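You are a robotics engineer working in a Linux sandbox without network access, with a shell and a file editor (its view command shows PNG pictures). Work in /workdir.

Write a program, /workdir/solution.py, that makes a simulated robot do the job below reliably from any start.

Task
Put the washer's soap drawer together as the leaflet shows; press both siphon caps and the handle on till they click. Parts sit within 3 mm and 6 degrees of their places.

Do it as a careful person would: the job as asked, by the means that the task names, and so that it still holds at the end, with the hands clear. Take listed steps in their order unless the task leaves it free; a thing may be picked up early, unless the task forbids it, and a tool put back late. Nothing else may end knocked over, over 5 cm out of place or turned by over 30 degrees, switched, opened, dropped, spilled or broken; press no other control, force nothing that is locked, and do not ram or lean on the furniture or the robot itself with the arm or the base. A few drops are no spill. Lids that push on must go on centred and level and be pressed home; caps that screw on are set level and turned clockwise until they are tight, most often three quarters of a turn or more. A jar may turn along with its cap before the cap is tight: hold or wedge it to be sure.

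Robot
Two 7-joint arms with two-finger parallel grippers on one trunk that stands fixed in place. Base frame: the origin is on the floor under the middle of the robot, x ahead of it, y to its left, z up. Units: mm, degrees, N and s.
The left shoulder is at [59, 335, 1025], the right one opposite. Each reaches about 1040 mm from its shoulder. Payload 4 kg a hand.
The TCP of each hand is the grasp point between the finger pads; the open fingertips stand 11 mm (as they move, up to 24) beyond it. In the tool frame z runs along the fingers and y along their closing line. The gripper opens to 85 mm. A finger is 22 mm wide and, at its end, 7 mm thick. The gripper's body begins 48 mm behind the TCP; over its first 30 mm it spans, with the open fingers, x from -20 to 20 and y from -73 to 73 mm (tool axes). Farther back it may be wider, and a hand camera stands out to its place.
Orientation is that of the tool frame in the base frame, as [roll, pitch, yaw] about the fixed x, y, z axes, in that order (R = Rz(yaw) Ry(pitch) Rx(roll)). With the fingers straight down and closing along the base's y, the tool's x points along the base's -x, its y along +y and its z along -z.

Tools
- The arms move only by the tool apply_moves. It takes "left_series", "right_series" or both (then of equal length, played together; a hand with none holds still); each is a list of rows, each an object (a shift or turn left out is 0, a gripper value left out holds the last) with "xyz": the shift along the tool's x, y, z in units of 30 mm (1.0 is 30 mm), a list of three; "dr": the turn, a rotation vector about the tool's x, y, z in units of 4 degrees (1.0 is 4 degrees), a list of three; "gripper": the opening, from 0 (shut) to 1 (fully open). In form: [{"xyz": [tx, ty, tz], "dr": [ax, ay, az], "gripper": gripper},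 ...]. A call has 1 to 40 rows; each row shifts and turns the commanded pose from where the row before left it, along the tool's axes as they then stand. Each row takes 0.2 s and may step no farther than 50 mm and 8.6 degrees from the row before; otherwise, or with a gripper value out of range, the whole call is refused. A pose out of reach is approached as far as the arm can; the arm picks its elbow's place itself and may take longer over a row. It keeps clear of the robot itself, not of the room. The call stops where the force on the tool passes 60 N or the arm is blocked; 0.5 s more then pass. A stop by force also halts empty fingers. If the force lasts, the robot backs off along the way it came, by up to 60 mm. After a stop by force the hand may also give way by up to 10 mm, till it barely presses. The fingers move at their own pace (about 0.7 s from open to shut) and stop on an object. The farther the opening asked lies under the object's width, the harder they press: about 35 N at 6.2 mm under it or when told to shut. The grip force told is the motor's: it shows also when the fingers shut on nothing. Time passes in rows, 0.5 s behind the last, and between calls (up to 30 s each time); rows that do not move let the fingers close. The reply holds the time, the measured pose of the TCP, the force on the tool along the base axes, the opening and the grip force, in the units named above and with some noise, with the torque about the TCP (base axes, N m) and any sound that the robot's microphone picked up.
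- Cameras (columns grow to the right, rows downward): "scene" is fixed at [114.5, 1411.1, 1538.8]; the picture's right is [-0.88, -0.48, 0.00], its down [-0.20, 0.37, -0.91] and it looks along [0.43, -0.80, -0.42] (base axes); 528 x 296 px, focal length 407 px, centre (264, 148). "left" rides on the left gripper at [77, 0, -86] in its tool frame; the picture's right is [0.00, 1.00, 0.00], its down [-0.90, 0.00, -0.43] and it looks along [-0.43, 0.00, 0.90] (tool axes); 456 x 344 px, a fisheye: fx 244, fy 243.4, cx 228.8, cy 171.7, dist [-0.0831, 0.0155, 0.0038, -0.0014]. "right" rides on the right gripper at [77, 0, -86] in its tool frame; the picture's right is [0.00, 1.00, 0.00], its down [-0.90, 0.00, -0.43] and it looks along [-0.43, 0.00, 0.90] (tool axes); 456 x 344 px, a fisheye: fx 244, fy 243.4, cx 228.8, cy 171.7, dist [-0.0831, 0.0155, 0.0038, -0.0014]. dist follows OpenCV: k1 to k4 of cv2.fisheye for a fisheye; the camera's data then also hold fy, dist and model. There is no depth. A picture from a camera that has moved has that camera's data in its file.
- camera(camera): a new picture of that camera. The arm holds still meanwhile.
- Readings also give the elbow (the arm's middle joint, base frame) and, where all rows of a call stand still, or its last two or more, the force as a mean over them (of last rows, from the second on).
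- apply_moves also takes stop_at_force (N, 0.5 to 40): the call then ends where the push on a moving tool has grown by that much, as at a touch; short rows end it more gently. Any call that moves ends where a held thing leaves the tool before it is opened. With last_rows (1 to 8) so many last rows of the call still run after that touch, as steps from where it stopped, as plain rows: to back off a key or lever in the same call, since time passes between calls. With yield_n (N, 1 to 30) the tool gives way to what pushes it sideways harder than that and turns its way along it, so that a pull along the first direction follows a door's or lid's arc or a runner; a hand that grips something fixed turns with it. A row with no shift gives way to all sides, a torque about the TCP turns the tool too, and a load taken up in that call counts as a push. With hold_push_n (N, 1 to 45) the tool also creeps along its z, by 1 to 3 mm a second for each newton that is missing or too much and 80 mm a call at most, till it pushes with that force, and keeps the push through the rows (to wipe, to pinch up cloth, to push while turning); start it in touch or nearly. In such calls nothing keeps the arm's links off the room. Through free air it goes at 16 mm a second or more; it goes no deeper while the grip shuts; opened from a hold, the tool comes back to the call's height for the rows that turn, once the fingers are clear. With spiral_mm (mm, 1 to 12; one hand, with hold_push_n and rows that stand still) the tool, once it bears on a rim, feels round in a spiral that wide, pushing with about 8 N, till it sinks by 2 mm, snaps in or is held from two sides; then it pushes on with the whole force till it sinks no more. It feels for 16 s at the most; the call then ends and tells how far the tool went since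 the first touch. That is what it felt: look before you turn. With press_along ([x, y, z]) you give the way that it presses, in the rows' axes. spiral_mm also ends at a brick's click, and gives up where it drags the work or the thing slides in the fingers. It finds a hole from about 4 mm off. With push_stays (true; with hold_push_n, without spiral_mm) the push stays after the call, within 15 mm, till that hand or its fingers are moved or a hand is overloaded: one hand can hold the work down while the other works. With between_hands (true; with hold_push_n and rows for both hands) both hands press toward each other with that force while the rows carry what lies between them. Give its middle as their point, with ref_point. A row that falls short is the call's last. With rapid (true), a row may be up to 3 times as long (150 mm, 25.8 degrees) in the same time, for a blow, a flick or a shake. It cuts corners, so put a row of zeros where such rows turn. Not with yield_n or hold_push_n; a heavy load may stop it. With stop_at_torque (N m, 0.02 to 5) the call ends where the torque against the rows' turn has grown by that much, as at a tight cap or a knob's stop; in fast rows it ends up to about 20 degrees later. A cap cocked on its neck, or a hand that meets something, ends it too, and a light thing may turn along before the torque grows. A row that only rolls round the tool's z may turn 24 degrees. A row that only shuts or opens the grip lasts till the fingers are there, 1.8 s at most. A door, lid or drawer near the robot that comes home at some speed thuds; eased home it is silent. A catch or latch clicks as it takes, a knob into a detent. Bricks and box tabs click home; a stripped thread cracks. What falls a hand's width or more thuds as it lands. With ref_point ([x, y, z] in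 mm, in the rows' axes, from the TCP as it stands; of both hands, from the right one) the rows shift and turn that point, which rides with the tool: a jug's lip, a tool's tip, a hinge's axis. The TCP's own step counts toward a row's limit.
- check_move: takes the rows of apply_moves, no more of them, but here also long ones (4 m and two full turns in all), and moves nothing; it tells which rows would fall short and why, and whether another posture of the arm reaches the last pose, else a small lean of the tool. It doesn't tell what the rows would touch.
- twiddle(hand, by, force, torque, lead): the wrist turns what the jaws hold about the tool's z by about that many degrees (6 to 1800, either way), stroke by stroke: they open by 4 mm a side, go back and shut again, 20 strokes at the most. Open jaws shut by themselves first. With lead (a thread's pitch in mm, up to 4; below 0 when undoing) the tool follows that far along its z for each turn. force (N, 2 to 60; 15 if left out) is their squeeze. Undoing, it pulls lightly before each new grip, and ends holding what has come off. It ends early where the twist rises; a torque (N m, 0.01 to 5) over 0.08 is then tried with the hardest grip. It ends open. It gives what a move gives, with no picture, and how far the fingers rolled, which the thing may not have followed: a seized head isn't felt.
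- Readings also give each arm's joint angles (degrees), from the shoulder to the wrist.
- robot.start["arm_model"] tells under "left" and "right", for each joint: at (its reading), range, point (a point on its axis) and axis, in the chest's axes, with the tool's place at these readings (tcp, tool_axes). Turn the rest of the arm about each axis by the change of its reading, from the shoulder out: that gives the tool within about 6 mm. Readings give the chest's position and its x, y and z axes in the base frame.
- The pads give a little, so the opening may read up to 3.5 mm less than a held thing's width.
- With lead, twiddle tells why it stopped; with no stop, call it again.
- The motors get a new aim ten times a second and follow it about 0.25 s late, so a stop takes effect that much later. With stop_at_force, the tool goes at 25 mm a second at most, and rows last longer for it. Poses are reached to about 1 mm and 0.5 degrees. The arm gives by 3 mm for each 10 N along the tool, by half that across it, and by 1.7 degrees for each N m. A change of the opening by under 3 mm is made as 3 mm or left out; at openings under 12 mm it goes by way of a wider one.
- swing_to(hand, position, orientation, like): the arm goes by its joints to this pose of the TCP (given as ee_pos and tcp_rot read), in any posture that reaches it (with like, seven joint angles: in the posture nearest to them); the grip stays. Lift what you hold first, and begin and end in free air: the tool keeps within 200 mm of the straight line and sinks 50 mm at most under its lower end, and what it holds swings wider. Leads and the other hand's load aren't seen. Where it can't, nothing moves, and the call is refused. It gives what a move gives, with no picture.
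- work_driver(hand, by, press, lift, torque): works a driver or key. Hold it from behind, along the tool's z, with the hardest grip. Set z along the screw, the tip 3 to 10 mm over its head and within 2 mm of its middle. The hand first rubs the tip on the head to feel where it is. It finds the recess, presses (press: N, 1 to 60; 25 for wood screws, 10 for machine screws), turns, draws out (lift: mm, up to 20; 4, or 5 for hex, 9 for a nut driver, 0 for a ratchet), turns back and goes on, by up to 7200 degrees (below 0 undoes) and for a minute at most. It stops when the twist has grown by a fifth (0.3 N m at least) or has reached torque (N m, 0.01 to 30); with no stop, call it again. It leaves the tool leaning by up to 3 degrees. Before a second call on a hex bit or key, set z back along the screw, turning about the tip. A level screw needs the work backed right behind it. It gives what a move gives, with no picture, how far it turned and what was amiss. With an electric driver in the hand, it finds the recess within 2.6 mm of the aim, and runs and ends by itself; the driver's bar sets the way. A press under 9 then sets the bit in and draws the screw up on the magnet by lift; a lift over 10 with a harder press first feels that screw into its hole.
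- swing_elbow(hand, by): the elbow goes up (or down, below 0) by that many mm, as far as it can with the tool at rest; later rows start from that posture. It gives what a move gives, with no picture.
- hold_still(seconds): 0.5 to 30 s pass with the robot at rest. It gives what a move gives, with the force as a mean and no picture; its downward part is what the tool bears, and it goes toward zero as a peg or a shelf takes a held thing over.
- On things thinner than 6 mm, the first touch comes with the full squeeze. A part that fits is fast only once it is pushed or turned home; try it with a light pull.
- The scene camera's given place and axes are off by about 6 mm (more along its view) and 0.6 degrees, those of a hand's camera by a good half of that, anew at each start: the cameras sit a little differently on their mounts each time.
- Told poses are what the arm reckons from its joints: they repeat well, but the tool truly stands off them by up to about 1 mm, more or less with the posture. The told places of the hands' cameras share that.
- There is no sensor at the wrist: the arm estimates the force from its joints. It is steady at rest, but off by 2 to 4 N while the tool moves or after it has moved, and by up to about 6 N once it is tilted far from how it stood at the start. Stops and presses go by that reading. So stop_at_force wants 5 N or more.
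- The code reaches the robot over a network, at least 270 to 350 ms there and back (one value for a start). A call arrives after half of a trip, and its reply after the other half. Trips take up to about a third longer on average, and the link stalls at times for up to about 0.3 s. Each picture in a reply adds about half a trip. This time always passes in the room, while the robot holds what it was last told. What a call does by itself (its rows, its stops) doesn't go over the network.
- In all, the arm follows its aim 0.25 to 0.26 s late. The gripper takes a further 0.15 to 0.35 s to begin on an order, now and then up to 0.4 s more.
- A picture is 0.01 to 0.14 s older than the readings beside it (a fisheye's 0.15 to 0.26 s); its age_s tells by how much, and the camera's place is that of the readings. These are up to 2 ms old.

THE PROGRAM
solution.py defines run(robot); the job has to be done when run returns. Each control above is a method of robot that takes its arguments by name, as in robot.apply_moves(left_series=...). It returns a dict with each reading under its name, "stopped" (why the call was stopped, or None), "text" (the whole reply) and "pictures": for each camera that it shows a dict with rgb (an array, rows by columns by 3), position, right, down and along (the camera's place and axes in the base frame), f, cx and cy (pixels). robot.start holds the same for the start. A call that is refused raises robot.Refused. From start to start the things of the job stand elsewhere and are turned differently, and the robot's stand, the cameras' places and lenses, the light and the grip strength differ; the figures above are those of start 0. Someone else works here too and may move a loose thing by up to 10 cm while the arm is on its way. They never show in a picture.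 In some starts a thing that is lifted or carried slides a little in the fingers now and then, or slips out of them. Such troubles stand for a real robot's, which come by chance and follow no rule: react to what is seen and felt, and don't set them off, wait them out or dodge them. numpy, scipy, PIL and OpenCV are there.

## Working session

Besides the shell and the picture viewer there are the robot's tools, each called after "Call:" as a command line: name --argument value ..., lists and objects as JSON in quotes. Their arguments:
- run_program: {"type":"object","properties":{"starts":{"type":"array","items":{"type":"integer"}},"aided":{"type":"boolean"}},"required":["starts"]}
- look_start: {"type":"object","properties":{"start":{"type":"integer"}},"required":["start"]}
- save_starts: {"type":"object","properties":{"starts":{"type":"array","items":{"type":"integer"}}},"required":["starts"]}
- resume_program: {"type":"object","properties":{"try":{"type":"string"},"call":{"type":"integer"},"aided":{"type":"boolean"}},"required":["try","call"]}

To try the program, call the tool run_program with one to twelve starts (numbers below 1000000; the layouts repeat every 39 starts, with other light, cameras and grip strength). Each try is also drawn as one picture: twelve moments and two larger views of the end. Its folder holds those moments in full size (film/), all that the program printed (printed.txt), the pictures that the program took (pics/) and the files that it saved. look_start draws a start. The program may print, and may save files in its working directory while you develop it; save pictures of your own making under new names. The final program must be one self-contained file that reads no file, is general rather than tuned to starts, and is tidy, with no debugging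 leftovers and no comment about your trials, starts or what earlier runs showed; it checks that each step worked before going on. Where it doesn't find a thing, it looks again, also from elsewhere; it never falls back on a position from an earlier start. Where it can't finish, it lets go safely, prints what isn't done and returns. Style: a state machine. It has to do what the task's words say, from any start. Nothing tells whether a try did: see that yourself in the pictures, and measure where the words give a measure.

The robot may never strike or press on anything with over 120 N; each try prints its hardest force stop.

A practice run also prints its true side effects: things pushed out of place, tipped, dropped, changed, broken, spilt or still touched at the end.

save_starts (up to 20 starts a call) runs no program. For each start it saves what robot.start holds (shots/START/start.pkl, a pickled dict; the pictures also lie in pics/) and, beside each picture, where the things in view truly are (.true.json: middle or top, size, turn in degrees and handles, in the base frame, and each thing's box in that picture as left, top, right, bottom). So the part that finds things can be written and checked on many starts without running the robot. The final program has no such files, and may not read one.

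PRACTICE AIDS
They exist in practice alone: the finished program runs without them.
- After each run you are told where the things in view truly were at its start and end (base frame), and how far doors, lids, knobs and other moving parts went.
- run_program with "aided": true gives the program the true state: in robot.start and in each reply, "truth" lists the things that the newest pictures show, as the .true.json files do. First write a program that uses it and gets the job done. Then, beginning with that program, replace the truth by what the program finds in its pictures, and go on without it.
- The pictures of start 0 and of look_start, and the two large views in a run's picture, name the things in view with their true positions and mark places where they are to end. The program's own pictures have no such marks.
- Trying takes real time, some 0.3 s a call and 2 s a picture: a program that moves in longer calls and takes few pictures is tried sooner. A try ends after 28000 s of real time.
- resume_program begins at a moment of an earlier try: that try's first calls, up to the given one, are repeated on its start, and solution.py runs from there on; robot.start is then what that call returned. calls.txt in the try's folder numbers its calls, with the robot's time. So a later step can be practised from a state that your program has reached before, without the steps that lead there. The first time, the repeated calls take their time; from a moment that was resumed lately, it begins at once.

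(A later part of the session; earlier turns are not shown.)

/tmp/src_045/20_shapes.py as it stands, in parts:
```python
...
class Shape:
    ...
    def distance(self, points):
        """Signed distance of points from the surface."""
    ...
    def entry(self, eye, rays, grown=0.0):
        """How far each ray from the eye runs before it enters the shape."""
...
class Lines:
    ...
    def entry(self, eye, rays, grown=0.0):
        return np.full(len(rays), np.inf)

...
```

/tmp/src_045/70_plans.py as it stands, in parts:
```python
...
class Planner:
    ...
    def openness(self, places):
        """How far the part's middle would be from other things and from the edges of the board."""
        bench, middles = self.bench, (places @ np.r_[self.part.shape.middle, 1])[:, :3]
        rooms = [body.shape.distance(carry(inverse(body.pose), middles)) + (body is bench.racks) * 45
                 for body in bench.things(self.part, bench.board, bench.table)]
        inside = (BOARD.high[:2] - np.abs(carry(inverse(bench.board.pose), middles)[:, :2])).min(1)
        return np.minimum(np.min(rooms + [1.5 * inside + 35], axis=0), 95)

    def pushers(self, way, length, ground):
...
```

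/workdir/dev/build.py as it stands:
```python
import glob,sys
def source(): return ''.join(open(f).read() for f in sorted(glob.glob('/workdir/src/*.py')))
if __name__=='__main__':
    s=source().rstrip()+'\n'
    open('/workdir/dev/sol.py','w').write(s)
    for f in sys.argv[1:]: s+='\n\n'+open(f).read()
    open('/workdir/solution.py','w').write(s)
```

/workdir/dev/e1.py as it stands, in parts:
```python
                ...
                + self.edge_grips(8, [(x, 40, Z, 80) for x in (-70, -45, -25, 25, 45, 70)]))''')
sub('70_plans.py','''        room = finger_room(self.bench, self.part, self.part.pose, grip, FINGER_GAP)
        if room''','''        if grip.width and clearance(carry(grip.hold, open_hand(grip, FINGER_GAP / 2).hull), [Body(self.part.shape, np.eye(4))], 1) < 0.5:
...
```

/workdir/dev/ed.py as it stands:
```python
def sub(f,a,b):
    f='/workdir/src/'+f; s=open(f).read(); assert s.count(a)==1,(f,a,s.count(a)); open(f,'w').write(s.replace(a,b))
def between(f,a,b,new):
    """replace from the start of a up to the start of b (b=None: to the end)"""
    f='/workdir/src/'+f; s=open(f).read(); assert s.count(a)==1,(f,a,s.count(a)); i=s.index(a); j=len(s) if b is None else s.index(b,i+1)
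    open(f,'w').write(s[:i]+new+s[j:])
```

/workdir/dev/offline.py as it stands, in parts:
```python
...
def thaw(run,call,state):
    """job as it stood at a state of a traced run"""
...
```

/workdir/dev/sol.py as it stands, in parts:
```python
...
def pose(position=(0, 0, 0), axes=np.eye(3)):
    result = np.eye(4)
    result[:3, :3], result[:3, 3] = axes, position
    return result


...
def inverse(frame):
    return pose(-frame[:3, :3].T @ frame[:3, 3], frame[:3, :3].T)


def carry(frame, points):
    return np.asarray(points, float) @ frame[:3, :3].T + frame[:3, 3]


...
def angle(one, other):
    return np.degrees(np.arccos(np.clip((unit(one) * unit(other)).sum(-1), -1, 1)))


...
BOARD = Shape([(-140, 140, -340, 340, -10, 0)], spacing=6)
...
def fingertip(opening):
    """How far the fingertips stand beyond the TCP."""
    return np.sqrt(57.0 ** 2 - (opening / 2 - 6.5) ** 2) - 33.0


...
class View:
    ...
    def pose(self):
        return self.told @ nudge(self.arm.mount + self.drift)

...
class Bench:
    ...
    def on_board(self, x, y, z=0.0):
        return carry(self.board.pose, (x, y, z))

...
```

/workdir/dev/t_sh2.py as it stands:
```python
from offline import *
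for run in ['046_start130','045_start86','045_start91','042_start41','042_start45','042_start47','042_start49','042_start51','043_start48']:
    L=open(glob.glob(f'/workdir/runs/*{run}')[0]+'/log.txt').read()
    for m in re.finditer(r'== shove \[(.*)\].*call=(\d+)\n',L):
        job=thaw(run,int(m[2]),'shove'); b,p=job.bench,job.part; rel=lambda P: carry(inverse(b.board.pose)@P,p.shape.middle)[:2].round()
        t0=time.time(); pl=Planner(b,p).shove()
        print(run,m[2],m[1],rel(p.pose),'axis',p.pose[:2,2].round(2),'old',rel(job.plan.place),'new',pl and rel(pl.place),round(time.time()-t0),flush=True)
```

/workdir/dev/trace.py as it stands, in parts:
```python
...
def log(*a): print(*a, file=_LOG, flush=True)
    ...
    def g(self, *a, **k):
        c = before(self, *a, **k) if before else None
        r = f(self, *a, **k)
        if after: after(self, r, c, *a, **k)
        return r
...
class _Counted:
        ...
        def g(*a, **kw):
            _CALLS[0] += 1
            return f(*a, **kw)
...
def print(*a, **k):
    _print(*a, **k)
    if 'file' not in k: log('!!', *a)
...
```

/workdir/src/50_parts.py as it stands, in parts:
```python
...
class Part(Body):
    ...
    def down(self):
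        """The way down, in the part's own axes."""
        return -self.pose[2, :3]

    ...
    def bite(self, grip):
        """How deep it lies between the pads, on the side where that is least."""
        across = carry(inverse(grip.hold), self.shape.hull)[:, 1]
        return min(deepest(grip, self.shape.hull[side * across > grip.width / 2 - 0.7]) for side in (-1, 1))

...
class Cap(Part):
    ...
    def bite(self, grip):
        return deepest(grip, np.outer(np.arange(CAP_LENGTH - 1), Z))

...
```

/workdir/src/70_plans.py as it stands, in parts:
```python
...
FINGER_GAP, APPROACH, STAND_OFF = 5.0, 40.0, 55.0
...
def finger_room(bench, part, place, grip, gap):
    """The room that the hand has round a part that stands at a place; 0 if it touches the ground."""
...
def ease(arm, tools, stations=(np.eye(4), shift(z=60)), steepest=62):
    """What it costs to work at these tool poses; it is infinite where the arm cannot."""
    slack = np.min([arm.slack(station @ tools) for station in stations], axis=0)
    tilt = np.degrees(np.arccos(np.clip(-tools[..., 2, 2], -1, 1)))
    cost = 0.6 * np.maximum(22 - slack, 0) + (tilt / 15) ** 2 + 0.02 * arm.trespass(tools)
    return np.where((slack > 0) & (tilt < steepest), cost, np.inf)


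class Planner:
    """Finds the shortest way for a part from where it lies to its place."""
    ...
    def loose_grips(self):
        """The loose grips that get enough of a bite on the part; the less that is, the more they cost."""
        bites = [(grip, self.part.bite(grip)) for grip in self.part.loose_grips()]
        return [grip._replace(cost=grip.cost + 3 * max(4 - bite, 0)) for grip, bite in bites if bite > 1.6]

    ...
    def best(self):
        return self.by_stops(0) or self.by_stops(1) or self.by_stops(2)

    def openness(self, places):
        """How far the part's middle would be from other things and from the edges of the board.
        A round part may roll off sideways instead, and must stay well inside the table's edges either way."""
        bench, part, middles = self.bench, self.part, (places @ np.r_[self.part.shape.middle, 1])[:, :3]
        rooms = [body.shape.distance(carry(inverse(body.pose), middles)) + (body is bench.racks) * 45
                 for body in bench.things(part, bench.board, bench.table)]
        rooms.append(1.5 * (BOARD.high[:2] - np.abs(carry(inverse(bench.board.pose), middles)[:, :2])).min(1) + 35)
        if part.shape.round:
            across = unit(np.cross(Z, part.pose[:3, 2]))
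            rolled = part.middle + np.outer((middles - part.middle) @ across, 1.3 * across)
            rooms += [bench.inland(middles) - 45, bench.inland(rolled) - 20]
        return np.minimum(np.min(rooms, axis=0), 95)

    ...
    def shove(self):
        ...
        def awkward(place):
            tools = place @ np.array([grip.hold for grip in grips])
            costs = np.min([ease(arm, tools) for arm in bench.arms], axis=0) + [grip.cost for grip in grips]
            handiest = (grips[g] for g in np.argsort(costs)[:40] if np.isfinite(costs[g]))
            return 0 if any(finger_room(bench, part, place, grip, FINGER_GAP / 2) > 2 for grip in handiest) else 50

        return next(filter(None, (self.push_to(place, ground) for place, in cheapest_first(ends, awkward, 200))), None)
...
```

```bash
cd /workdir/dev; cat > t_sh3.py <<'EOF'
from offline import *
for run,call,xs in (('043_start48',139,[(43,-256),(138,-255),(-58,-255)]),('043_start48',158,[(20,-258),(40,-258),(-45,-258),(-60,-258),(-75,-258)]),('046_start130',46,[(-56,-135),(-44,-150),(-44,-167)])):
    job=thaw(run,call,'shove'); b,p=job.bench,job.part; b.unrest=0; P0=p.pose; PL=Planner(b,p); G=PL.loose_grips()
    for x,y in xs:
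        p.pose=P0; p.pose=pose((b.on_board(x,y)-p.middle)*(1,1,0))@P0
        tools=p.pose@np.array([g.hold for g in G]); c=np.min([ease(a,tools) for a in b.arms],axis=0)+[g.cost for g in G]
        o=[g for g in np.argsort(c) if np.isfinite(c[g])]; R=np.array([finger_room(b,p,p.pose,G[g],2.5) for g in o])
        t0=time.time(); pl=PL.best()
        print(run,call,(x,y),'reachable',len(o),'room>2',(R>2).sum(),'first',np.flatnonzero(R>2)[:1],'max %.1f'%R.max(),'open %.0f'%PL.openness(p.pose[None])[0],'plan',pl and pl.grip.width,round(time.time()-t0),flush=True)
EOF
export OMP_NUM_THREADS=1 OPENBLAS_NUM_THREADS=1; python3 t_sh3.py; ./lg 043_start48 "== find \[" 150 | grep "plan\|!!\|== shove\|spot siphon" | sed -n 5,18p
```

```text
043_start48 139 (43, -256) reachable 264 room>2 0 first [] max 1.6 open 33 plan None 8
043_start48 139 (138, -255) reachable 200 room>2 26 first [12] max 8.0 open 38 plan 22.0 21
043_start48 139 (-58, -255) reachable 315 room>2 63 first [37] max 8.0 open 35 plan 22.0 36
043_start48 158 (20, -258) reachable 261 room>2 0 first [] max 0.0 open 30 plan None 12
043_start48 158 (40, -258) reachable 252 room>2 1 first [19] max 2.2 open 33 plan 22.0 16
043_start48 158 (-45, -258) reachable 291 room>2 23 first [76] max 8.0 open 30 plan 22.0 21
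043_start48 158 (-60, -258) reachable 288 room>2 73 first [1] max 8.0 open 33 plan 22.0 42
043_start48 158 (-75, -258) reachable 302 room>2 164 first [0] max 8.0 open 35 plan 22.0 5
046_start130 46 (-56, -135) reachable 424 room>2 14 first [21] max 6.0 open 41 plan 22.0 91
046_start130 46 (-44, -150) reachable 415 room>2 26 first [0] max 8.0 open 31 plan 22.0 66
046_start130 46 (-44, -167) reachable 404 room>2 69 first [0] max 8.0 open 40 plan 22.0 34
  spot siphon cap True [96, -257.9, 11] [0.13, 0.99, -0.01] [0.92] [0.4, -0.3, -0.3] [22, 23]
  plan right shift w 38.0 tilts [10, 10] slack [35, 26] room [5.6, 8] to [-84, -240, 11]
!! set_down: the siphon cap left the fingers
  spot siphon cap False [25.1, -254.9, 11.5]  [0] [-17.6, 0.8, 0.2] [25, 26]
  spot siphon cap True [43.4, -255.6, 11] [-0, 1, -0.01] [0, 0.83, 0.83, 0.83, 0.83, 0.95, 0.95] [0.8, 0.1, -0.3] [25, 26, 27, 28]
  plan right shift w 0 tilts [0, 0] slack [36, 40] room [8, 8] to [7, -246, 11]
== shove [siphon cap] t=387 cpu=135 views=30 call=139
  spot siphon cap True [19.6, -258, 11] [0, 1, -0.01] [0.97] [-0.1, 0.6, -0.3] [30, 31]
  plan right shift w 0 tilts [0, 0] slack [39, 23] room [8, 8] to [-112, -249, 11]
== shove [siphon cap] t=458 cpu=152 views=32 call=158
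  spot siphon cap False [-96.4, -257.7, 11]  [0] [-18.1, 30.1, -0.3] [32, 33]
  spot siphon cap True [-78.5, -288.1, 11] [-0, 1, -0.01] [0, 0.77, 0.77, 0.77, 0.77, 0.88, 0.89] [-0.2, -0.4, -0.3] [32, 33, 34, 35]
  plan right shift w 22.0 tilts [37, 60] slack [37, 14] room [6.3, 8] to [-100, 175, -0]
  spot siphon cap True [-99.9, 175.7, 19] [0, 0, -1] [0.92] [-0.1, -0.5, -0.2] [38, 39]
```

```bash
cd /workdir/dev && cat > /tmp/e5.py <<'EOF'
import sys; sys.path.insert(0,'/workdir/dev')
from ed import *
sub('70_plans.py','''            return 0 if any(finger_room(bench, part, place, grip, FINGER_GAP / 2) > 2 for grip in handiest) else 50
''','''            roomy = (grip for grip in handiest if finger_room(bench, part, place, grip, FINGER_GAP / 2) > 1.5)
            return 50 - 10 * len(list(itertools.islice(roomy, 5)))
''')
sub('70_plans.py','''        rooms.append(1.5 * (BOARD.high[:2] - np.abs(carry(inverse(bench.board.pose), middles)[:, :2])).min(1) + 35)
        if part.shape.round:''','''        inside = (BOARD.high[:2] - np.abs(carry(inverse(bench.board.pose), middles)[:, :2])).min(1)
        rooms.append(1.5 * inside + (10 if part.shape.round else 35))
        if part.shape.round:''')
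EOF
python3 /tmp/e5.py; export OMP_NUM_THREADS=1 OPENBLAS_NUM_THREADS=1; python3 t_sh2.py & python3 - <<'EOF'
import sys; sys.path.insert(0,'/workdir/dev')
from offline import *
import cProfile,pstats
job=thaw('046_start130',46,'shove'); b,p=job.bench,job.part; p.pose=pose((b.on_board(-44,-167)-p.middle)*(1,1,0))@p.pose
pr=cProfile.Profile(); pr.enable(); Planner(b,p).best(); pr.disable()
import io; s=io.StringIO(); pstats.Stats(pr,stream=s).sort_stats('cumtime').print_stats(16); print('\n'.join(l[:130] for l in s.getvalue().splitlines()[4:]))
EOF
wait
```

```text
046_start130 46 siphon cap [-44. -87.] axis [0.55 0.83] old [ -44. -167.] new [ -64. -164.] 7
046_start130 79 siphon cap [ -11. -183.] axis [0.83 0.56] old [ -86. -183.] new [ -60. -170.] 1
046_start130 337 siphon cap [-130. -331.] axis [-0.7  -0.72] old [-116. -317.] new [ -87. -306.] 1
046_start130 392 siphon cap [-111. -311.] axis [-0.71 -0.7 ] old [-111. -251.] new [ -78. -302.] 0
045_start86 343 gel flap [  85. -289.] axis [0.   0.01] old [  35. -289.] new [  35. -289.] 1
045_start91 104 siphon cap [-43. -85.] axis [0.55 0.83] old [ -42. -170.] new [ -63. -162.] 4
042_start41 225 siphon cap [ -56. -169.] axis [-0.56 -0.83] old [ -67. -213.] new [ -46. -186.] 1
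042_start45 457 sieve [  89. -103.] axis [0.01 0.02] old [ 89. -78.] new [ 89. -83.] 1
042_start47 646 sieve [  89. -104.] axis [ 0. -0.] old [  89. -124.] new [  89. -124.] 3
042_start49 632 sieve [  89. -104.] axis [0.01 0.02] old [ 89. -79.] new [ 89. -84.] 2
042_start51 504 sieve [  88. -104.] axis [-0.   -0.01] old [ 88. -79.] new [ 88. -84.] 1
043_start48 139 siphon cap [  43. -256.] axis [ 0.86 -0.5 ] old [  23. -256.] new [ -67. -256.] 8

   ncalls  tottime  percall  cumtime  percall filename:lineno(function)
        1    0.000    0.000   37.523   37.523 <string>:1897(best)
     46/3    0.017    0.000   37.523   12.508 <string>:1837(by_stops)
      118    0.181    0.002   33.029    0.280 <string>:1785(pairings)
    12678    6.208    0.000   29.801    0.002 <string>:263(clearance)
      118    0.081    0.001   28.661    0.243 <string>:1274(cheapest_first)
    42048    0.044    0.000   28.567    0.001 <string>:1791(cramped)
     6912    0.084    0.000   28.068    0.004 <string>:1742(finger_room)
4161/2763    0.002    0.000   26.765    0.010 {built-in method builtins.any}
    80/28    0.000    0.000   26.763    0.956 <string>:1846(<genexpr>)
     1068    0.002    0.000   15.251    0.014 <string>:1787(<lambda>)
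     1068    0.019    0.000   15.248    0.014 <string>:1772(room_here)
   676321   14.094    0.000   14.094    0.000 {method 'reduce' of 'numpy.ufunc' objects}
     4925    0.011    0.000   13.273    0.003 <string>:1789(<lambda>)
    17763    3.313    0.000   11.594    0.001 <string>:127(distance)
    74430    0.059    0.000    6.542    0.000 {method 'all' of 'numpy.ndarray' objects}


043_start48 158 siphon cap [  20. -258.] axis [ 0.88 -0.48] old [ -95. -258.] new [  37. -268.] 6
```

```bash
cd /workdir/dev && cat > /tmp/e6.py <<'EOF'
import sys; sys.path.insert(0,'/workdir/dev')
from ed import *
between('20_shapes.py','        best = np.full(len(points), np.inf)\n        overs','    def entry(self, eye, rays, grown=0.0):\n        """How far','''        best, axes = np.full(len(points), np.inf), np.ascontiguousarray(points.T)
        overs = [np.maximum(box[:, :1] - axes, axes - box[:, 1:]) for box in self.boxes]
        overs += [np.array([np.hypot(axes[0] - x, axes[1] - y) - r, np.maximum(a - axes[2], axes[2] - b)])
                  for x, y, a, b, r in self.rods]
        for over in overs:
            best = np.minimum(best, np.linalg.norm(np.maximum(over, 0), axis=0) + np.minimum(over.max(0), 0))
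        return best

''')
between('20_shapes.py','    least = enough\n','def mirrored','''    least, columns = enough, np.vstack([points.T, np.ones(len(points))])
    for body in bodies:
        local, shape = inverse(body.pose)[:3] @ columns, body.shape
        near = ((local > shape.low[:, None] - least) & (local < shape.high[:, None] + least)).all(0)
        if near.any():
            least = min(least, shape.distance(local[:, near].T).min())
    return least


''')
EOF
python3 /tmp/e6.py; export OMP_NUM_THREADS=1 OPENBLAS_NUM_THREADS=1; python3 t_sh2.py | tail -4; python3 build.py trace.py
```

```text
042_start49 632 sieve [  89. -104.] axis [0.01 0.02] old [ 89. -79.] new [ 89. -84.] 2
042_start51 504 sieve [  88. -104.] axis [-0.   -0.01] old [ 88. -79.] new [ 88. -84.] 1
043_start48 139 siphon cap [  43. -256.] axis [ 0.86 -0.5 ] old [  23. -256.] new [ -67. -256.] 4
043_start48 158 siphon cap [  20. -258.] axis [ 0.88 -0.48] old [ -95. -258.] new [  37. -268.] 2
```

Call:
run_program --starts '[169,166,163,139,140,141,142,143,144,145,156,157]' --aided true

```text
start 169: the program ran to its end; ended at 1202 s after 404 calls; force stops 0; side effects: soapdrawer siphon0 on the floor; picture: runs/047_start169/film.png
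truly, at the start (base frame, mm): long divider middle [428.0, -20.0, 785.0], turned -90.0 degrees; short divider middle [613.0, -210.0, 784.0], turned -90.0 degrees; gel flap middle [613.0, -290.0, 784.0], turned -90.0 degrees; sieve middle [513.0, -210.0, 784.0], turned -90.0 degrees; short divider middle [513.0, -290.0, 784.0], turned -90.0 degrees; softener cover middle [453.0, 210.0, 763.0], turned -179.0 degrees; front panel middle [578.0, 300.0, 790.0], turned 180.0 degrees; siphon cap middle [398.0, -332.0, 761.0], turned -41.0 degrees; siphon cap middle [485.0, -85.0, 761.0], turned -33.0 degrees; drawer handle middle [588.0, 210.0, 770.0], turned 0.0 degrees; soap drawer shell middle [583.0, -16.0, 778.0], turned -90.0 degrees; soap drawer job board middle [528.0, 0.0, 752.0], turned -90.0 degrees; soap drawer leaflet middle [785.0, 0.0, 873.0], turned -90.0 degrees
truly, at the end (base frame, mm): long divider middle [428.0, -20.0, 785.0], turned -90.0 degrees; short divider middle [613.0, -210.0, 784.0], turned -90.0 degrees; gel flap middle [613.0, -290.0, 784.0], turned -90.0 degrees; sieve middle [513.0, -210.0, 784.0], turned -90.0 degrees; short divider middle [513.0, -290.0, 784.0], turned -90.0 degrees; softener cover middle [453.0, 210.0, 763.0], turned -179.0 degrees; front panel middle [578.0, 300.0, 790.0], turned 180.0 degrees; siphon cap middle [366.0, -252.0, 11.0], turned 120.0 degrees; siphon cap middle [485.0, -85.0, 761.0], turned -33.0 degrees; drawer handle middle [588.0, 210.0, 770.0], turned 0.0 degrees
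take: the siphon cap left the fingers
take_stock: the siphon cap is nowhere to be seen
take_stock: the siphon cap is nowhere to be seen
take_stock: the siphon cap is nowhere to be seen
take_stock: the siphon cap is nowhere to be seen
take_stock: the siphon cap is nowhere to be seen
take_stock: the siphon cap is nowhere to be seen
take_stock: the siphon cap is nowhere to be seen
take_stock: the siphon cap is nowhere to be seen
take_stock: the siphon cap is nowhere to be seen
Not done: siphon cap, siphon cap, long divider, short divider, short divider, sieve, gel flap, softener cover, front panel, handle

start 166: the program ran to its end; ended at 1396 s after 541 calls; force stops 0; side effects: none; picture: runs/047_start166/film.png
truly, at the start (base frame, mm): long divider middle [378.0, -70.0, 785.0], turned -90.0 degrees; short divider middle [563.0, -260.0, 784.0], turned -90.0 degrees; gel flap middle [563.0, -340.0, 784.0], turned -90.0 degrees; sieve middle [463.0, -260.0, 784.0], turned -90.0 degrees; short divider middle [463.0, -340.0, 784.0], turned -90.0 degrees; softener cover middle [381.0, 116.0, 763.0], turned -151.0 degrees; front panel middle [528.0, 250.0, 790.0], turned 180.0 degrees; siphon cap middle [339.0, -119.0, 761.0], turned 176.0 degrees; siphon cap middle [356.0, -414.0, 751.0], turned 108.0 degrees; drawer handle middle [373.0, 208.0, 758.0], turned 19.0 degrees; soap drawer shell middle [533.0, -66.0, 778.0], turned -90.0 degrees; soap drawer leaflet middle [735.0, -50.0, 873.0], turned -90.0 degrees; soap drawer job board middle [478.0, -50.0, 752.0], turned -90.0 degrees
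truly, at the end (base frame, mm): long divider middle [532.0, -71.0, 789.0], turned -90.0 degrees; short divider middle [498.0, -51.0, 788.0], turned -90.0 degrees; gel flap middle [567.0, -30.0, 788.0], turned -90.0 degrees; sieve middle [566.0, -156.0, 788.0], turned -90.0 degrees; short divider middle [499.0, -121.0, 788.0], turned -90.0 degrees; softener cover middle [499.0, -1.0, 813.0], turned -90.0 degrees; front panel middle [533.0, 58.0, 790.0], turned -180.0 degrees; siphon cap middle [499.0, -86.0, 775.0], turned -160.0 degrees; siphon cap middle [499.0, -21.0, 775.0], turned -30.0 degrees; drawer handle middle [533.0, 77.0, 795.0], turned -180.0 degrees
set_down: the siphon cap left the fingers
The drawer is put together.

start 163: the program ran to its end; ended at 1204 s after 495 calls; force stops 0; side effects: none; picture: runs/047_start163/film.png
truly, at the start (base frame, mm): long divider middle [478.0, -70.0, 785.0], turned -90.0 degrees; short divider middle [663.0, -260.0, 784.0], turned -90.0 degrees; gel flap middle [663.0, -340.0, 784.0], turned -90.0 degrees; sieve middle [563.0, -260.0, 784.0], turned -90.0 degrees; short divider middle [563.0, -340.0, 784.0], turned -90.0 degrees; softener cover middle [521.0, 134.0, 763.0], turned 103.0 degrees; front panel middle [628.0, 250.0, 790.0], turned 180.0 degrees; siphon cap middle [599.0, -420.0, 751.0], turned -110.0 degrees; siphon cap middle [691.0, -413.0, 751.0], turned -9.0 degrees; drawer handle middle [525.0, -64.0, 758.0], turned -101.0 degrees; soap drawer job board middle [578.0, -50.0, 752.0], turned -90.0 degrees; soap drawer shell middle [633.0, -66.0, 778.0], turned -90.0 degrees
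truly, at the end (base frame, mm): long divider middle [634.0, -72.0, 789.0], turned -90.0 degrees; short divider middle [600.0, -52.0, 788.0], turned -90.0 degrees; gel flap middle [668.0, -31.0, 788.0], turned -89.0 degrees; sieve middle [667.0, -156.0, 788.0], turned -90.0 degrees; short divider middle [600.0, -121.0, 788.0], turned -91.0 degrees; softener cover middle [600.0, -1.0, 813.0], turned -90.0 degrees; front panel middle [635.0, 58.0, 790.0], turned -180.0 degrees; siphon cap middle [600.0, -21.0, 775.0], turned -108.0 degrees; siphon cap middle [600.0, -86.0, 775.0], turned -168.0 degrees; drawer handle middle [635.0, 76.0, 795.0], turned -180.0 degrees
The drawer is put together.

start 139: the program ran to its end; ended at 1075 s after 447 calls; force stops 0; side effects: none; picture: runs/047_start139/film.png
truly, at the start (base frame, mm): long divider middle [378.0, -70.0, 785.0], turned -90.0 degrees; short divider middle [563.0, -260.0, 784.0], turned -90.0 degrees; gel flap middle [563.0, -340.0, 784.0], turned -90.0 degrees; sieve middle [463.0, -260.0, 784.0], turned -90.0 degrees; short divider middle [463.0, -340.0, 784.0], turned -90.0 degrees; softener cover middle [378.0, 100.0, 763.0], turned 8.0 degrees; front panel middle [528.0, 250.0, 790.0], turned 180.0 degrees; siphon cap middle [553.0, -389.0, 761.0], turned -90.0 degrees; siphon cap middle [450.0, -405.0, 756.0], turned -63.0 degrees; drawer handle middle [415.0, -58.0, 758.0], turned -85.0 degrees; soap drawer shell middle [533.0, -66.0, 778.0], turned -90.0 degrees; soap drawer leaflet middle [735.0, -50.0, 873.0], turned -90.0 degrees; soap drawer job board middle [478.0, -50.0, 752.0], turned -90.0 degrees
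truly, at the end (base frame, mm): long divider middle [533.0, -71.0, 789.0], turned -90.0 degrees; short divider middle [499.0, -51.0, 788.0], turned -90.0 degrees; gel flap middle [568.0, -31.0, 788.0], turned -90.0 degrees; sieve middle [567.0, -156.0, 788.0], turned -90.0 degrees; short divider middle [499.0, -121.0, 788.0], turned -90.0 degrees; softener cover middle [500.0, -2.0, 813.0], turned -90.0 degrees; front panel middle [534.0, 58.0, 790.0], turned 180.0 degrees; siphon cap middle [499.0, -21.0, 775.0], turned 61.0 degrees; siphon cap middle [499.0, -86.0, 775.0], turned 107.0 degrees; drawer handle middle [534.0, 76.0, 795.0], turned 180.0 degrees
The drawer is put together.

start 140: the program ran to its end; ended at 1760 s after 709 calls; force stops 0; side effects: none; picture: runs/047_start140/film.png
truly, at the start (base frame, mm): long divider middle [478.0, 30.0, 785.0], turned -90.0 degrees; short divider middle [663.0, -160.0, 784.0], turned -90.0 degrees; gel flap middle [663.0, -240.0, 784.0], turned -90.0 degrees; sieve middle [563.0, -160.0, 784.0], turned -90.0 degrees; short divider middle [563.0, -240.0, 784.0], turned -90.0 degrees; softener cover middle [515.0, 238.0, 763.0], turned 10.0 degrees; front panel middle [628.0, 350.0, 790.0], turned 180.0 degrees; siphon cap middle [500.0, -194.0, 761.0], turned -13.0 degrees; siphon cap middle [535.0, -119.0, 761.0], turned 76.0 degrees; drawer handle middle [710.0, 319.0, 758.0], turned 180.0 degrees; soap drawer shell middle [633.0, 34.0, 778.0], turned -90.0 degrees; soap drawer job board middle [578.0, 50.0, 752.0], turned -90.0 degrees; soap drawer leaflet middle [835.0, 50.0, 873.0], turned -90.0 degrees
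truly, at the end (base frame, mm): long divider middle [634.0, 28.0, 789.0], turned -90.0 degrees; short divider middle [600.0, 49.0, 788.0], turned -91.0 degrees; gel flap middle [669.0, 69.0, 788.0], turned -89.0 degrees; sieve middle [668.0, -56.0, 788.0], turned -90.0 degrees; short divider middle [599.0, -21.0, 788.0], turned -90.0 degrees; softener cover middle [600.0, 98.0, 813.0], turned -90.0 degrees; front panel middle [634.0, 158.0, 790.0], turned 180.0 degrees; siphon cap middle [600.0, 14.0, 775.0], turned 90.0 degrees; siphon cap middle [600.0, 79.0, 775.0], turned -14.0 degrees; drawer handle middle [634.0, 176.0, 795.0], turned 180.0 degrees
set_down: the siphon cap left the fingers
take: the long divider left the fingers
back_out: the short divider does not go in
back_out: the sieve does not go in
The drawer is put together.

start 141: the program ran to its end; ended at 1160 s after 458 calls; force stops 0; side effects: none; picture: runs/047_start141/film.png
truly, at the start (base frame, mm): long divider middle [428.0, 30.0, 785.0], turned -90.0 degrees; short divider middle [613.0, -160.0, 784.0], turned -90.0 degrees; gel flap middle [613.0, -240.0, 784.0], turned -90.0 degrees; sieve middle [513.0, -160.0, 784.0], turned -90.0 degrees; short divider middle [513.0, -240.0, 784.0], turned -90.0 degrees; softener cover middle [413.0, 279.0, 763.0], turned -84.0 degrees; front panel middle [578.0, 350.0, 790.0], turned 180.0 degrees; siphon cap middle [466.0, 116.0, 761.0], turned 37.0 degrees; siphon cap middle [454.0, -184.0, 761.0], turned 34.0 degrees; drawer handle middle [516.0, 226.0, 758.0], turned -83.0 degrees; soap drawer shell middle [583.0, 34.0, 778.0], turned -90.0 degrees; soap drawer job board middle [528.0, 50.0, 752.0], turned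 -90.0 degrees; soap drawer leaflet middle [790.0, -5.0, 873.0], turned -90.0 degrees
truly, at the end (base frame, mm): long divider middle [583.0, 29.0, 789.0], turned -90.0 degrees; short divider middle [549.0, 49.0, 788.0], turned 90.0 degrees; gel flap middle [618.0, 69.0, 788.0], turned 90.0 degrees; sieve middle [617.0, -57.0, 788.0], turned -90.0 degrees; short divider middle [549.0, -21.0, 788.0], turned -90.0 degrees; softener cover middle [550.0, 99.0, 813.0], turned -90.0 degrees; front panel middle [584.0, 158.0, 790.0], turned 180.0 degrees; siphon cap middle [549.0, 14.0, 775.0], turned 109.0 degrees; siphon cap middle [549.0, 79.0, 775.0], turned -30.0 degrees; drawer handle middle [584.0, 177.0, 795.0], turned 180.0 degrees
The drawer is put together.

start 142: the program ran to its end; ended at 1333 s after 520 calls; force stops 0; side effects: none; picture: runs/047_start142/film.png
truly, at the start (base frame, mm): long divider middle [428.0, 30.0, 785.0], turned -90.0 degrees; short divider middle [613.0, -160.0, 784.0], turned -90.0 degrees; gel flap middle [613.0, -240.0, 784.0], turned -90.0 degrees; sieve middle [513.0, -160.0, 784.0], turned -90.0 degrees; short divider middle [513.0, -240.0, 784.0], turned -90.0 degrees; softener cover middle [412.0, 244.0, 763.0], turned 94.0 degrees; front panel middle [578.0, 350.0, 790.0], turned 180.0 degrees; siphon cap middle [468.0, 48.0, 761.0], turned 21.0 degrees; siphon cap middle [417.0, -283.0, 760.0], turned -8.0 degrees; drawer handle middle [540.0, 230.0, 761.0], turned 10.0 degrees; soap drawer shell middle [583.0, 34.0, 778.0], turned -90.0 degrees; soap drawer job board middle [528.0, 50.0, 752.0], turned -90.0 degrees; soap drawer leaflet middle [784.0, 64.0, 873.0], turned -91.0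 degrees
truly, at the end (base frame, mm): long divider middle [584.0, 29.0, 789.0], turned -90.0 degrees; short divider middle [549.0, 48.0, 788.0], turned -90.0 degrees; gel flap middle [617.0, 70.0, 788.0], turned 90.0 degrees; sieve middle [618.0, -56.0, 788.0], turned -90.0 degrees; short divider middle [550.0, -21.0, 788.0], turned -90.0 degrees; softener cover middle [549.0, 99.0, 813.0], turned -90.0 degrees; front panel middle [583.0, 158.0, 790.0], turned -180.0 degrees; siphon cap middle [550.0, 14.0, 775.0], turned 170.0 degrees; siphon cap middle [549.0, 79.0, 775.0], turned -53.0 degrees; drawer handle middle [582.0, 177.0, 795.0], turned -180.0 degrees
reach: the siphon cap is not where it was
The drawer is put together.

start 143: the program ran to its end; ended at 1283 s after 521 calls; force stops 0; side effects: none; picture: runs/047_start143/film.png
truly, at the start (base frame, mm): long divider middle [378.0, 30.0, 785.0], turned -90.0 degrees; short divider middle [563.0, -160.0, 784.0], turned -90.0 degrees; gel flap middle [563.0, -240.0, 784.0], turned -90.0 degrees; sieve middle [463.0, -160.0, 784.0], turned -90.0 degrees; short divider middle [463.0, -240.0, 784.0], turned -90.0 degrees; softener cover middle [422.0, 286.0, 763.0], turned 9.0 degrees; front panel middle [528.0, 350.0, 790.0], turned 180.0 degrees; siphon cap middle [574.0, -287.0, 761.0], turned 27.0 degrees; siphon cap middle [693.0, -230.0, 751.0], turned -28.0 degrees; drawer handle middle [556.0, 265.0, 767.0], turned 56.0 degrees; soap drawer shell middle [533.0, 34.0, 778.0], turned -90.0 degrees; soap drawer job board middle [478.0, 50.0, 752.0], turned -90.0 degrees; soap drawer leaflet middle [735.0, 50.0, 873.0], turned -90.0 degrees
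truly, at the end (base frame, mm): long divider middle [533.0, 29.0, 789.0], turned -90.0 degrees; short divider middle [499.0, 49.0, 788.0], turned -90.0 degrees; gel flap middle [566.0, 69.0, 788.0], turned 90.0 degrees; sieve middle [567.0, -55.0, 788.0], turned -90.0 degrees; short divider middle [499.0, -21.0, 788.0], turned -90.0 degrees; softener cover middle [498.0, 98.0, 813.0], turned -90.0 degrees; front panel middle [532.0, 158.0, 790.0], turned -180.0 degrees; siphon cap middle [499.0, 14.0, 775.0], turned 169.0 degrees; siphon cap middle [498.0, 79.0, 775.0], turned 88.0 degrees; drawer handle middle [532.0, 177.0, 795.0], turned -180.0 degrees
The drawer is put together.

start 144: the program ran to its end; ended at 1203 s after 512 calls; force stops 0; side effects: none; picture: runs/047_start144/film.png
truly, at the start (base frame, mm): long divider middle [428.0, -20.0, 785.0], turned -90.0 degrees; short divider middle [613.0, -210.0, 784.0], turned -90.0 degrees; gel flap middle [613.0, -290.0, 784.0], turned -90.0 degrees; sieve middle [513.0, -210.0, 784.0], turned -90.0 degrees; short divider middle [513.0, -290.0, 784.0], turned -90.0 degrees; softener cover middle [449.0, 195.0, 763.0], turned 68.0 degrees; front panel middle [578.0, 300.0, 790.0], turned 180.0 degrees; siphon cap middle [467.0, -367.0, 751.0], turned -31.0 degrees; siphon cap middle [426.0, -252.0, 761.0], turned -16.0 degrees; drawer handle middle [637.0, 210.0, 767.0], turned -117.0 degrees; soap drawer shell middle [583.0, -16.0, 778.0], turned -90.0 degrees; soap drawer job board middle [528.0, 0.0, 752.0], turned -90.0 degrees; soap drawer leaflet middle [788.0, -94.0, 873.0], turned -90.0 degrees
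truly, at the end (base frame, mm): long divider middle [583.0, -21.0, 789.0], turned -90.0 degrees; short divider middle [550.0, -1.0, 788.0], turned -90.0 degrees; gel flap middle [618.0, 19.0, 788.0], turned -89.0 degrees; sieve middle [617.0, -105.0, 788.0], turned -90.0 degrees; short divider middle [550.0, -71.0, 788.0], turned -90.0 degrees; softener cover middle [550.0, 49.0, 813.0], turned -90.0 degrees; front panel middle [583.0, 108.0, 790.0], turned -180.0 degrees; siphon cap middle [549.0, -36.0, 775.0], turned 28.0 degrees; siphon cap middle [549.0, 29.0, 775.0], turned -132.0 degrees; drawer handle middle [583.0, 127.0, 795.0], turned 0.0 degrees
The drawer is put together.

start 145: the program ran to its end; ended at 1131 s after 478 calls; force stops 0; side effects: none; picture: runs/047_start145/film.png
truly, at the start (base frame, mm): long divider middle [428.0, -20.0, 785.0], turned -90.0 degrees; short divider middle [613.0, -210.0, 784.0], turned -90.0 degrees; gel flap middle [613.0, -290.0, 784.0], turned -90.0 degrees; sieve middle [513.0, -210.0, 784.0], turned -90.0 degrees; short divider middle [513.0, -290.0, 784.0], turned -90.0 degrees; softener cover middle [433.0, 226.0, 763.0], turned -90.0 degrees; front panel middle [578.0, 300.0, 790.0], turned 180.0 degrees; siphon cap middle [512.0, -374.0, 751.0], turned -47.0 degrees; siphon cap middle [598.0, -331.0, 761.0], turned 20.0 degrees; drawer handle middle [561.0, 230.0, 761.0], turned -174.0 degrees; soap drawer shell middle [583.0, -16.0, 778.0], turned -90.0 degrees; soap drawer job board middle [528.0, 0.0, 752.0], turned -90.0 degrees; soap drawer leaflet middle [792.0, -2.0, 873.0], turned -91.0 degrees
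truly, at the end (base frame, mm): long divider middle [584.0, -21.0, 789.0], turned -90.0 degrees; short divider middle [550.0, -1.0, 788.0], turned -90.0 degrees; gel flap middle [618.0, 19.0, 788.0], turned -90.0 degrees; sieve middle [617.0, -106.0, 788.0], turned -90.0 degrees; short divider middle [550.0, -71.0, 788.0], turned -90.0 degrees; softener cover middle [549.0, 49.0, 813.0], turned -90.0 degrees; front panel middle [584.0, 108.0, 790.0], turned 180.0 degrees; siphon cap middle [550.0, -36.0, 775.0], turned -39.0 degrees; siphon cap middle [550.0, 29.0, 775.0], turned -22.0 degrees; drawer handle middle [584.0, 127.0, 795.0], turned 180.0 degrees
The drawer is put together.

start 156: the program ran to its end; ended at 1179 s after 463 calls; force stops 0; side effects: none; picture: runs/047_start156/film.png
truly, at the start (base frame, mm): long divider middle [528.0, 80.0, 785.0], turned -90.0 degrees; short divider middle [713.0, -110.0, 784.0], turned -90.0 degrees; gel flap middle [713.0, -190.0, 784.0], turned -90.0 degrees; sieve middle [613.0, -110.0, 784.0], turned -90.0 degrees; short divider middle [613.0, -190.0, 784.0], turned -90.0 degrees; softener cover middle [526.0, 282.0, 763.0], turned -107.0 degrees; front panel middle [678.0, 400.0, 790.0], turned 180.0 degrees; siphon cap middle [507.0, -72.0, 761.0], turned 44.0 degrees; siphon cap middle [785.0, -229.0, 756.0], turned -40.0 degrees; drawer handle middle [720.0, 464.0, 751.0], turned 160.0 degrees; soap drawer job board middle [628.0, 100.0, 752.0], turned -90.0 degrees; soap drawer shell middle [683.0, 84.0, 778.0], turned -90.0 degrees
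truly, at the end (base frame, mm): long divider middle [683.0, 79.0, 789.0], turned -90.0 degrees; short divider middle [649.0, 99.0, 788.0], turned -90.0 degrees; gel flap middle [717.0, 119.0, 788.0], turned -89.0 degrees; sieve middle [717.0, -6.0, 788.0], turned -90.0 degrees; short divider middle [649.0, 29.0, 788.0], turned -90.0 degrees; softener cover middle [649.0, 149.0, 813.0], turned -89.0 degrees; front panel middle [683.0, 208.0, 790.0], turned -180.0 degrees; siphon cap middle [649.0, 64.0, 775.0], turned 45.0 degrees; siphon cap middle [649.0, 129.0, 775.0], turned 104.0 degrees; drawer handle middle [683.0, 226.0, 795.0], turned -180.0 degrees
set_down: the siphon cap left the fingers
The drawer is put together.

start 157: the program ran to its end; ended at 1313 s after 526 calls; force stops 0; side effects: none; picture: runs/047_start157/film.png
truly, at the start (base frame, mm): long divider middle [528.0, -70.0, 785.0], turned -90.0 degrees; short divider middle [713.0, -260.0, 784.0], turned -90.0 degrees; gel flap middle [713.0, -340.0, 784.0], turned -90.0 degrees; sieve middle [613.0, -260.0, 784.0], turned -90.0 degrees; short divider middle [613.0, -340.0, 784.0], turned -90.0 degrees; softener cover middle [543.0, 149.0, 763.0], turned -144.0 degrees; front panel middle [678.0, 250.0, 790.0], turned 180.0 degrees; siphon cap middle [568.0, 19.0, 761.0], turned -14.0 degrees; siphon cap middle [636.0, -417.0, 751.0], turned 21.0 degrees; drawer handle middle [737.0, 159.0, 758.0], turned 94.0 degrees; soap drawer job board middle [628.0, -50.0, 752.0], turned -90.0 degrees; soap drawer shell middle [683.0, -66.0, 778.0], turned -90.0 degrees
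truly, at the end (base frame, mm): long divider middle [683.0, -71.0, 789.0], turned -90.0 degrees; short divider middle [649.0, -50.0, 788.0], turned -90.0 degrees; gel flap middle [717.0, -31.0, 788.0], turned -91.0 degrees; sieve middle [717.0, -156.0, 788.0], turned -91.0 degrees; short divider middle [649.0, -121.0, 788.0], turned -90.0 degrees; softener cover middle [650.0, -1.0, 813.0], turned -90.0 degrees; front panel middle [685.0, 58.0, 790.0], turned 180.0 degrees; siphon cap middle [650.0, -21.0, 775.0], turned -109.0 degrees; siphon cap middle [650.0, -86.0, 775.0], turned -63.0 degrees; drawer handle middle [685.0, 77.0, 795.0], turned 180.0 degrees
aim: the front panel left the fingers
The drawer is put together.
```

```bash
cd /workdir/dev; cat > t_g.py <<'EOF'
from offline import *
from collections import Counter
C=Counter(); F=Counter()
for run in sys.argv[1:]:
    L=open(glob.glob(f'/workdir/runs/*{run}')[0]+'/log.txt').read()
    for m in re.finditer(r'== take \[siphon cap\].*call=(\d+)\n((?:(?!== (?:choose_part|fit|recover)).*\n)*)',L):
        job=thaw(run,int(m[1]),'take'); p,g=job.part,job.plan.grip; t=p.pose@g.hold
        bad='left the fingers' in m[2]
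        kind='stand' if abs(p.down[2])>.8 else 'ends' if g.width>30 else 'b%d'%min(p.bite(g)//2*2,6)
        C[kind]+=1; F[kind]+=bad
        if not bad: continue
        tip=carry(g.hold,(0,0,fingertip(22))); op=re.findall(r'open ([\d.]+) ([\d.]+)',m[2])
        print(run,m[1],kind,'tilt %.0f'%angle(t[:3,2],-Z),'y_z %.2f'%t[2,1],'bite %.1f'%p.bite(g),'fwd',g.hold[:3,2].round(2),'tip',tip.round(1),op[1:3],re.findall(r'!! (\w+)',m[2]),re.findall(r'stopped in row (\d+)',m[2]))
print({k:(F[k],C[k]) for k in sorted(C)})
EOF
export OMP_NUM_THREADS=1 OPENBLAS_NUM_THREADS=1; python3 t_g.py $(ls ../runs | grep "^04[23567]_"); grep -B12 -A3 "cap left" ../runs/047_start169/log.txt | sed 's/head pan, tilt: \[[^]]*\]\( | \)\?//' | cut -c1-170
```

```text
043_start48 116 ends tilt 10 y_z 0.00 bite 6.2 fwd [0.17 0.98 0.  ] tip [ 1.3  7.3 19. ] [('38.1', '43.7'), ('38.1', '44.6')] ['set_down'] ['15']
043_start59 140 b0 tilt 46 y_z -0.21 bite 0.0 fwd [-0.15  0.69 -0.71] tip [ 0.5 -2.2 34.3] [('20.4', '34.9'), ('20.4', '34.9')] ['set_down'] ['14']
045_start85 75 b4 tilt 31 y_z -0.00 bite 5.5 fwd [ 0.    0.87 -0.5 ] tip [ 0.   3.  30.3] [('21.5', '43.4'), ('21.2', '44.0')] ['set_down'] ['20']
045_start95 105 b0 tilt 32 y_z 0.21 bite 0.0 fwd [ 0.18  0.85 -0.5 ] tip [ 0.  0. 37.] [('20.3', '25.9'), ('0.0', '19.2')] ['take'] ['7']
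046_start130 173 stand tilt 10 y_z -0.01 bite 10.0 fwd [ 0.17 -0.   -0.98] tip [ 0.7 -0.  21.9] [('21.1', '42.2'), ('21.1', '42.4')] ['aim'] ['18']
046_start133 74 b4 tilt 30 y_z 0.00 bite 6.0 fwd [ 0.    0.87 -0.5 ] tip [ 0.   3.  12.3] [('21.7', '44.5'), ('21.7', '45.2')] ['set_down'] ['8']
046_start138 119 b4 tilt 32 y_z -0.21 bite 4.0 fwd [-0.18  0.85 -0.5 ] tip [ 0.  0. 21.] [('22.0', '21.6'), ('22.0', '21.9')] ['set_down'] ['8']
047_start140 127 b2 tilt 46 y_z -0.21 bite 3.1 fwd [ 0.15  0.69 -0.71] tip [-0.5 -2.2 29.3] [('21.5', '32.0'), ('21.5', '31.3')] ['set_down'] ['18']
047_start156 48 b4 tilt 12 y_z -0.00 bite 6.0 fwd [0.   0.87 0.5 ] tip [ 0.   3.  38.7] [('21.7', '24.6'), ('21.7', '23.4')] ['set_down'] []
047_start166 150 b4 tilt 32 y_z -0.21 bite 4.0 fwd [ 0.18  0.85 -0.5 ] tip [ 0.  0. 14.] [('21.3', '39.5'), ('21.3', '39.9')] ['set_down'] ['8']
047_start169 48 b2 tilt 39 y_z -0.21 bite 3.9 fwd [ 0.16  0.77 -0.62] tip [-0.3 -1.2 22. ] [('21.7', '27.7'), ('0.0', '22.1')] ['take'] ['7']
{'b0': (2, 16), 'b2': (2, 35), 'b4': (5, 94), 'b6': (0, 45), 'ends': (1, 8), 'stand': (1, 117)}
  spot siphon cap True [-130.0, -332.4, 11.0] [0.0, 1.0, -0.01] [0.86] [0.2, -0.0, -0.1] [12, 13]
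== size_up [siphon cap] t=130 cpu=65 views=14 call=44
  bore 12 0.0
  bore 13 1.0
== choose_grip [siphon cap] t=130 cpu=65 views=14 call=44
  plan right shift w 22.0 tilts [39.0, 52.0] slack [5.0, 12.0] room [8.0, 8.0] to [-58.0, -250.0, -0.0]
== reach [siphon cap] t=130 cpu=68 views=14 call=44
  reach [0.86] [-0.1, 0.2, 0.3, 0.2, 0.2, 0.0] [0.1, -0.3, -0.2]
== take [siphon cap] t=143 cpu=69 views=15 call=48
   call r 7 {'stop_at_force': 10} F [-0.0, 1.0, 1.0] open 31.5 0.1  
   call r 3  F [-0.0, 1.0, 2.0] open 21.7 27.7  
   call r 7 {'stop_at_force': 11} F [2.0, 4.0, 1.0] open 0.0 22.1  stopped in row 7 (right hand): the held thing left the tool; the commanded pose is now the measured one
!! take: the siphon cap left the fingers
== recover [siphon cap] t=152 cpu=69 views=15 call=52
   call r 4  F [2.0, 3.0, -1.0] open 0.0 22.7  heard: thud, thud
== choose_part [siphon cap] t=156 cpu=69 views=15 call=54
```

```bash
cd /workdir/dev; python3 - <<'EOF'
import re,glob,numpy as np
from collections import defaultdict
D=defaultdict(list); N=defaultdict(int); O=defaultdict(int)
for f in sorted(glob.glob('/workdir/runs/0[34]*/log.txt')):
    r=f.split('/')[-2]
    if r[:3] not in ('036','039','042','043','045','046','047'): continue
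    L=open(f).read()
    for m in re.finditer(r'== aim \[(.*?)\].*\n(?:   .*\n)*  gauge .*? moved (\[.*?\])',L): D[m[1]].append(eval(m[2]))
    for m in re.finditer(r'== take \[(.*?)\]',L): N[m[1]]+=1
    for m in re.finditer(r'the (.*?) left the fingers',L): O[m[1]]+=1
for k,v in D.items():
    v=np.array(v); s=np.linalg.norm(v[:,:3],axis=1)
    print(k,'takes',N[k],'out',O[k],'slides',np.histogram(s,[0,2,3,4,5,6,8,99])[0],[x.round(1).tolist() for x in v[s>3.5][:3]])
EOF
```

```text
siphon cap takes 429 out 14 slides [151   7   0   3   3   1   0] [[-4.9, 2.6, -0.5, 7.3, 13.6, 0.1], [-6.1, 2.7, 0.5, 5.1, 12.5, 0.4], [-5.0, 0.5, -1.1, 0.4, 8.5, 0.6]]
long divider takes 68 out 2 slides [60  3  1  1  1  1  1] [[3.8, 0.3, -2.1, 0.1, -3.9, -0.0], [-0.2, -1.0, -3.7, -1.0, -0.2, -0.1], [-0.9, 0.2, -11.6, 0.2, 0.3, -0.1]]
short divider takes 135 out 3 slides [120   5   0   2   4   2   1] [[0.7, 0.3, -9.7, 0.4, -0.3, -0.2], [-0.9, 0.6, -5.7, -0.0, 0.9, -0.5], [-1.4, -0.2, -4.3, -0.2, 0.5, -0.3]]
sieve takes 67 out 2 slides [67  3  2  3  0  0  2] [[1.0, -0.3, 8.2, -0.5, -0.5, 0.7], [-4.9, -1.7, -8.3, -1.2, 4.9, 0.2], [1.5, -0.8, -3.7, -0.7, -1.3, 0.7]]
gel flap takes 70 out 6 slides [60  6  0  1  2  0  0] [[0.9, -0.1, -5.9, -0.5, 0.1, -0.5], [-4.7, -0.8, -3.4, -1.0, 4.5, -0.1], [0.8, -0.2, -4.5, -0.2, -0.9, -0.3]]
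softener cover takes 65 out 1 slides [57  1  4  2  1  0  0] [[-1.0, -0.3, -4.7, -0.5, 3.3, -0.1], [4.0, 0.9, 0.6, -0.0, -1.3, -0.2], [-1.3, -0.5, -5.5, -0.4, 3.5, -0.1]]
front panel takes 67 out 3 slides [55  4  0  1  1  1  3] [[-0.4, 0.1, -11.0, 0.0, 0.1, -0.2], [1.4, 0.5, -6.0, 0.5, 0.1, -0.1], [-1.1, -0.3, -10.7, 0.0, -0.0, -0.2]]
handle takes 99 out 4 slides [54  3  2  2  2  0  0] [[-1.1, 5.1, 0.4, 0.6, 0.1, -0.2], [0.4, 4.9, -0.5, 0.7, 0.1, 0.6], [0.1, 4.1, 0.1, 0.9, 0.1, -0.0]]
```

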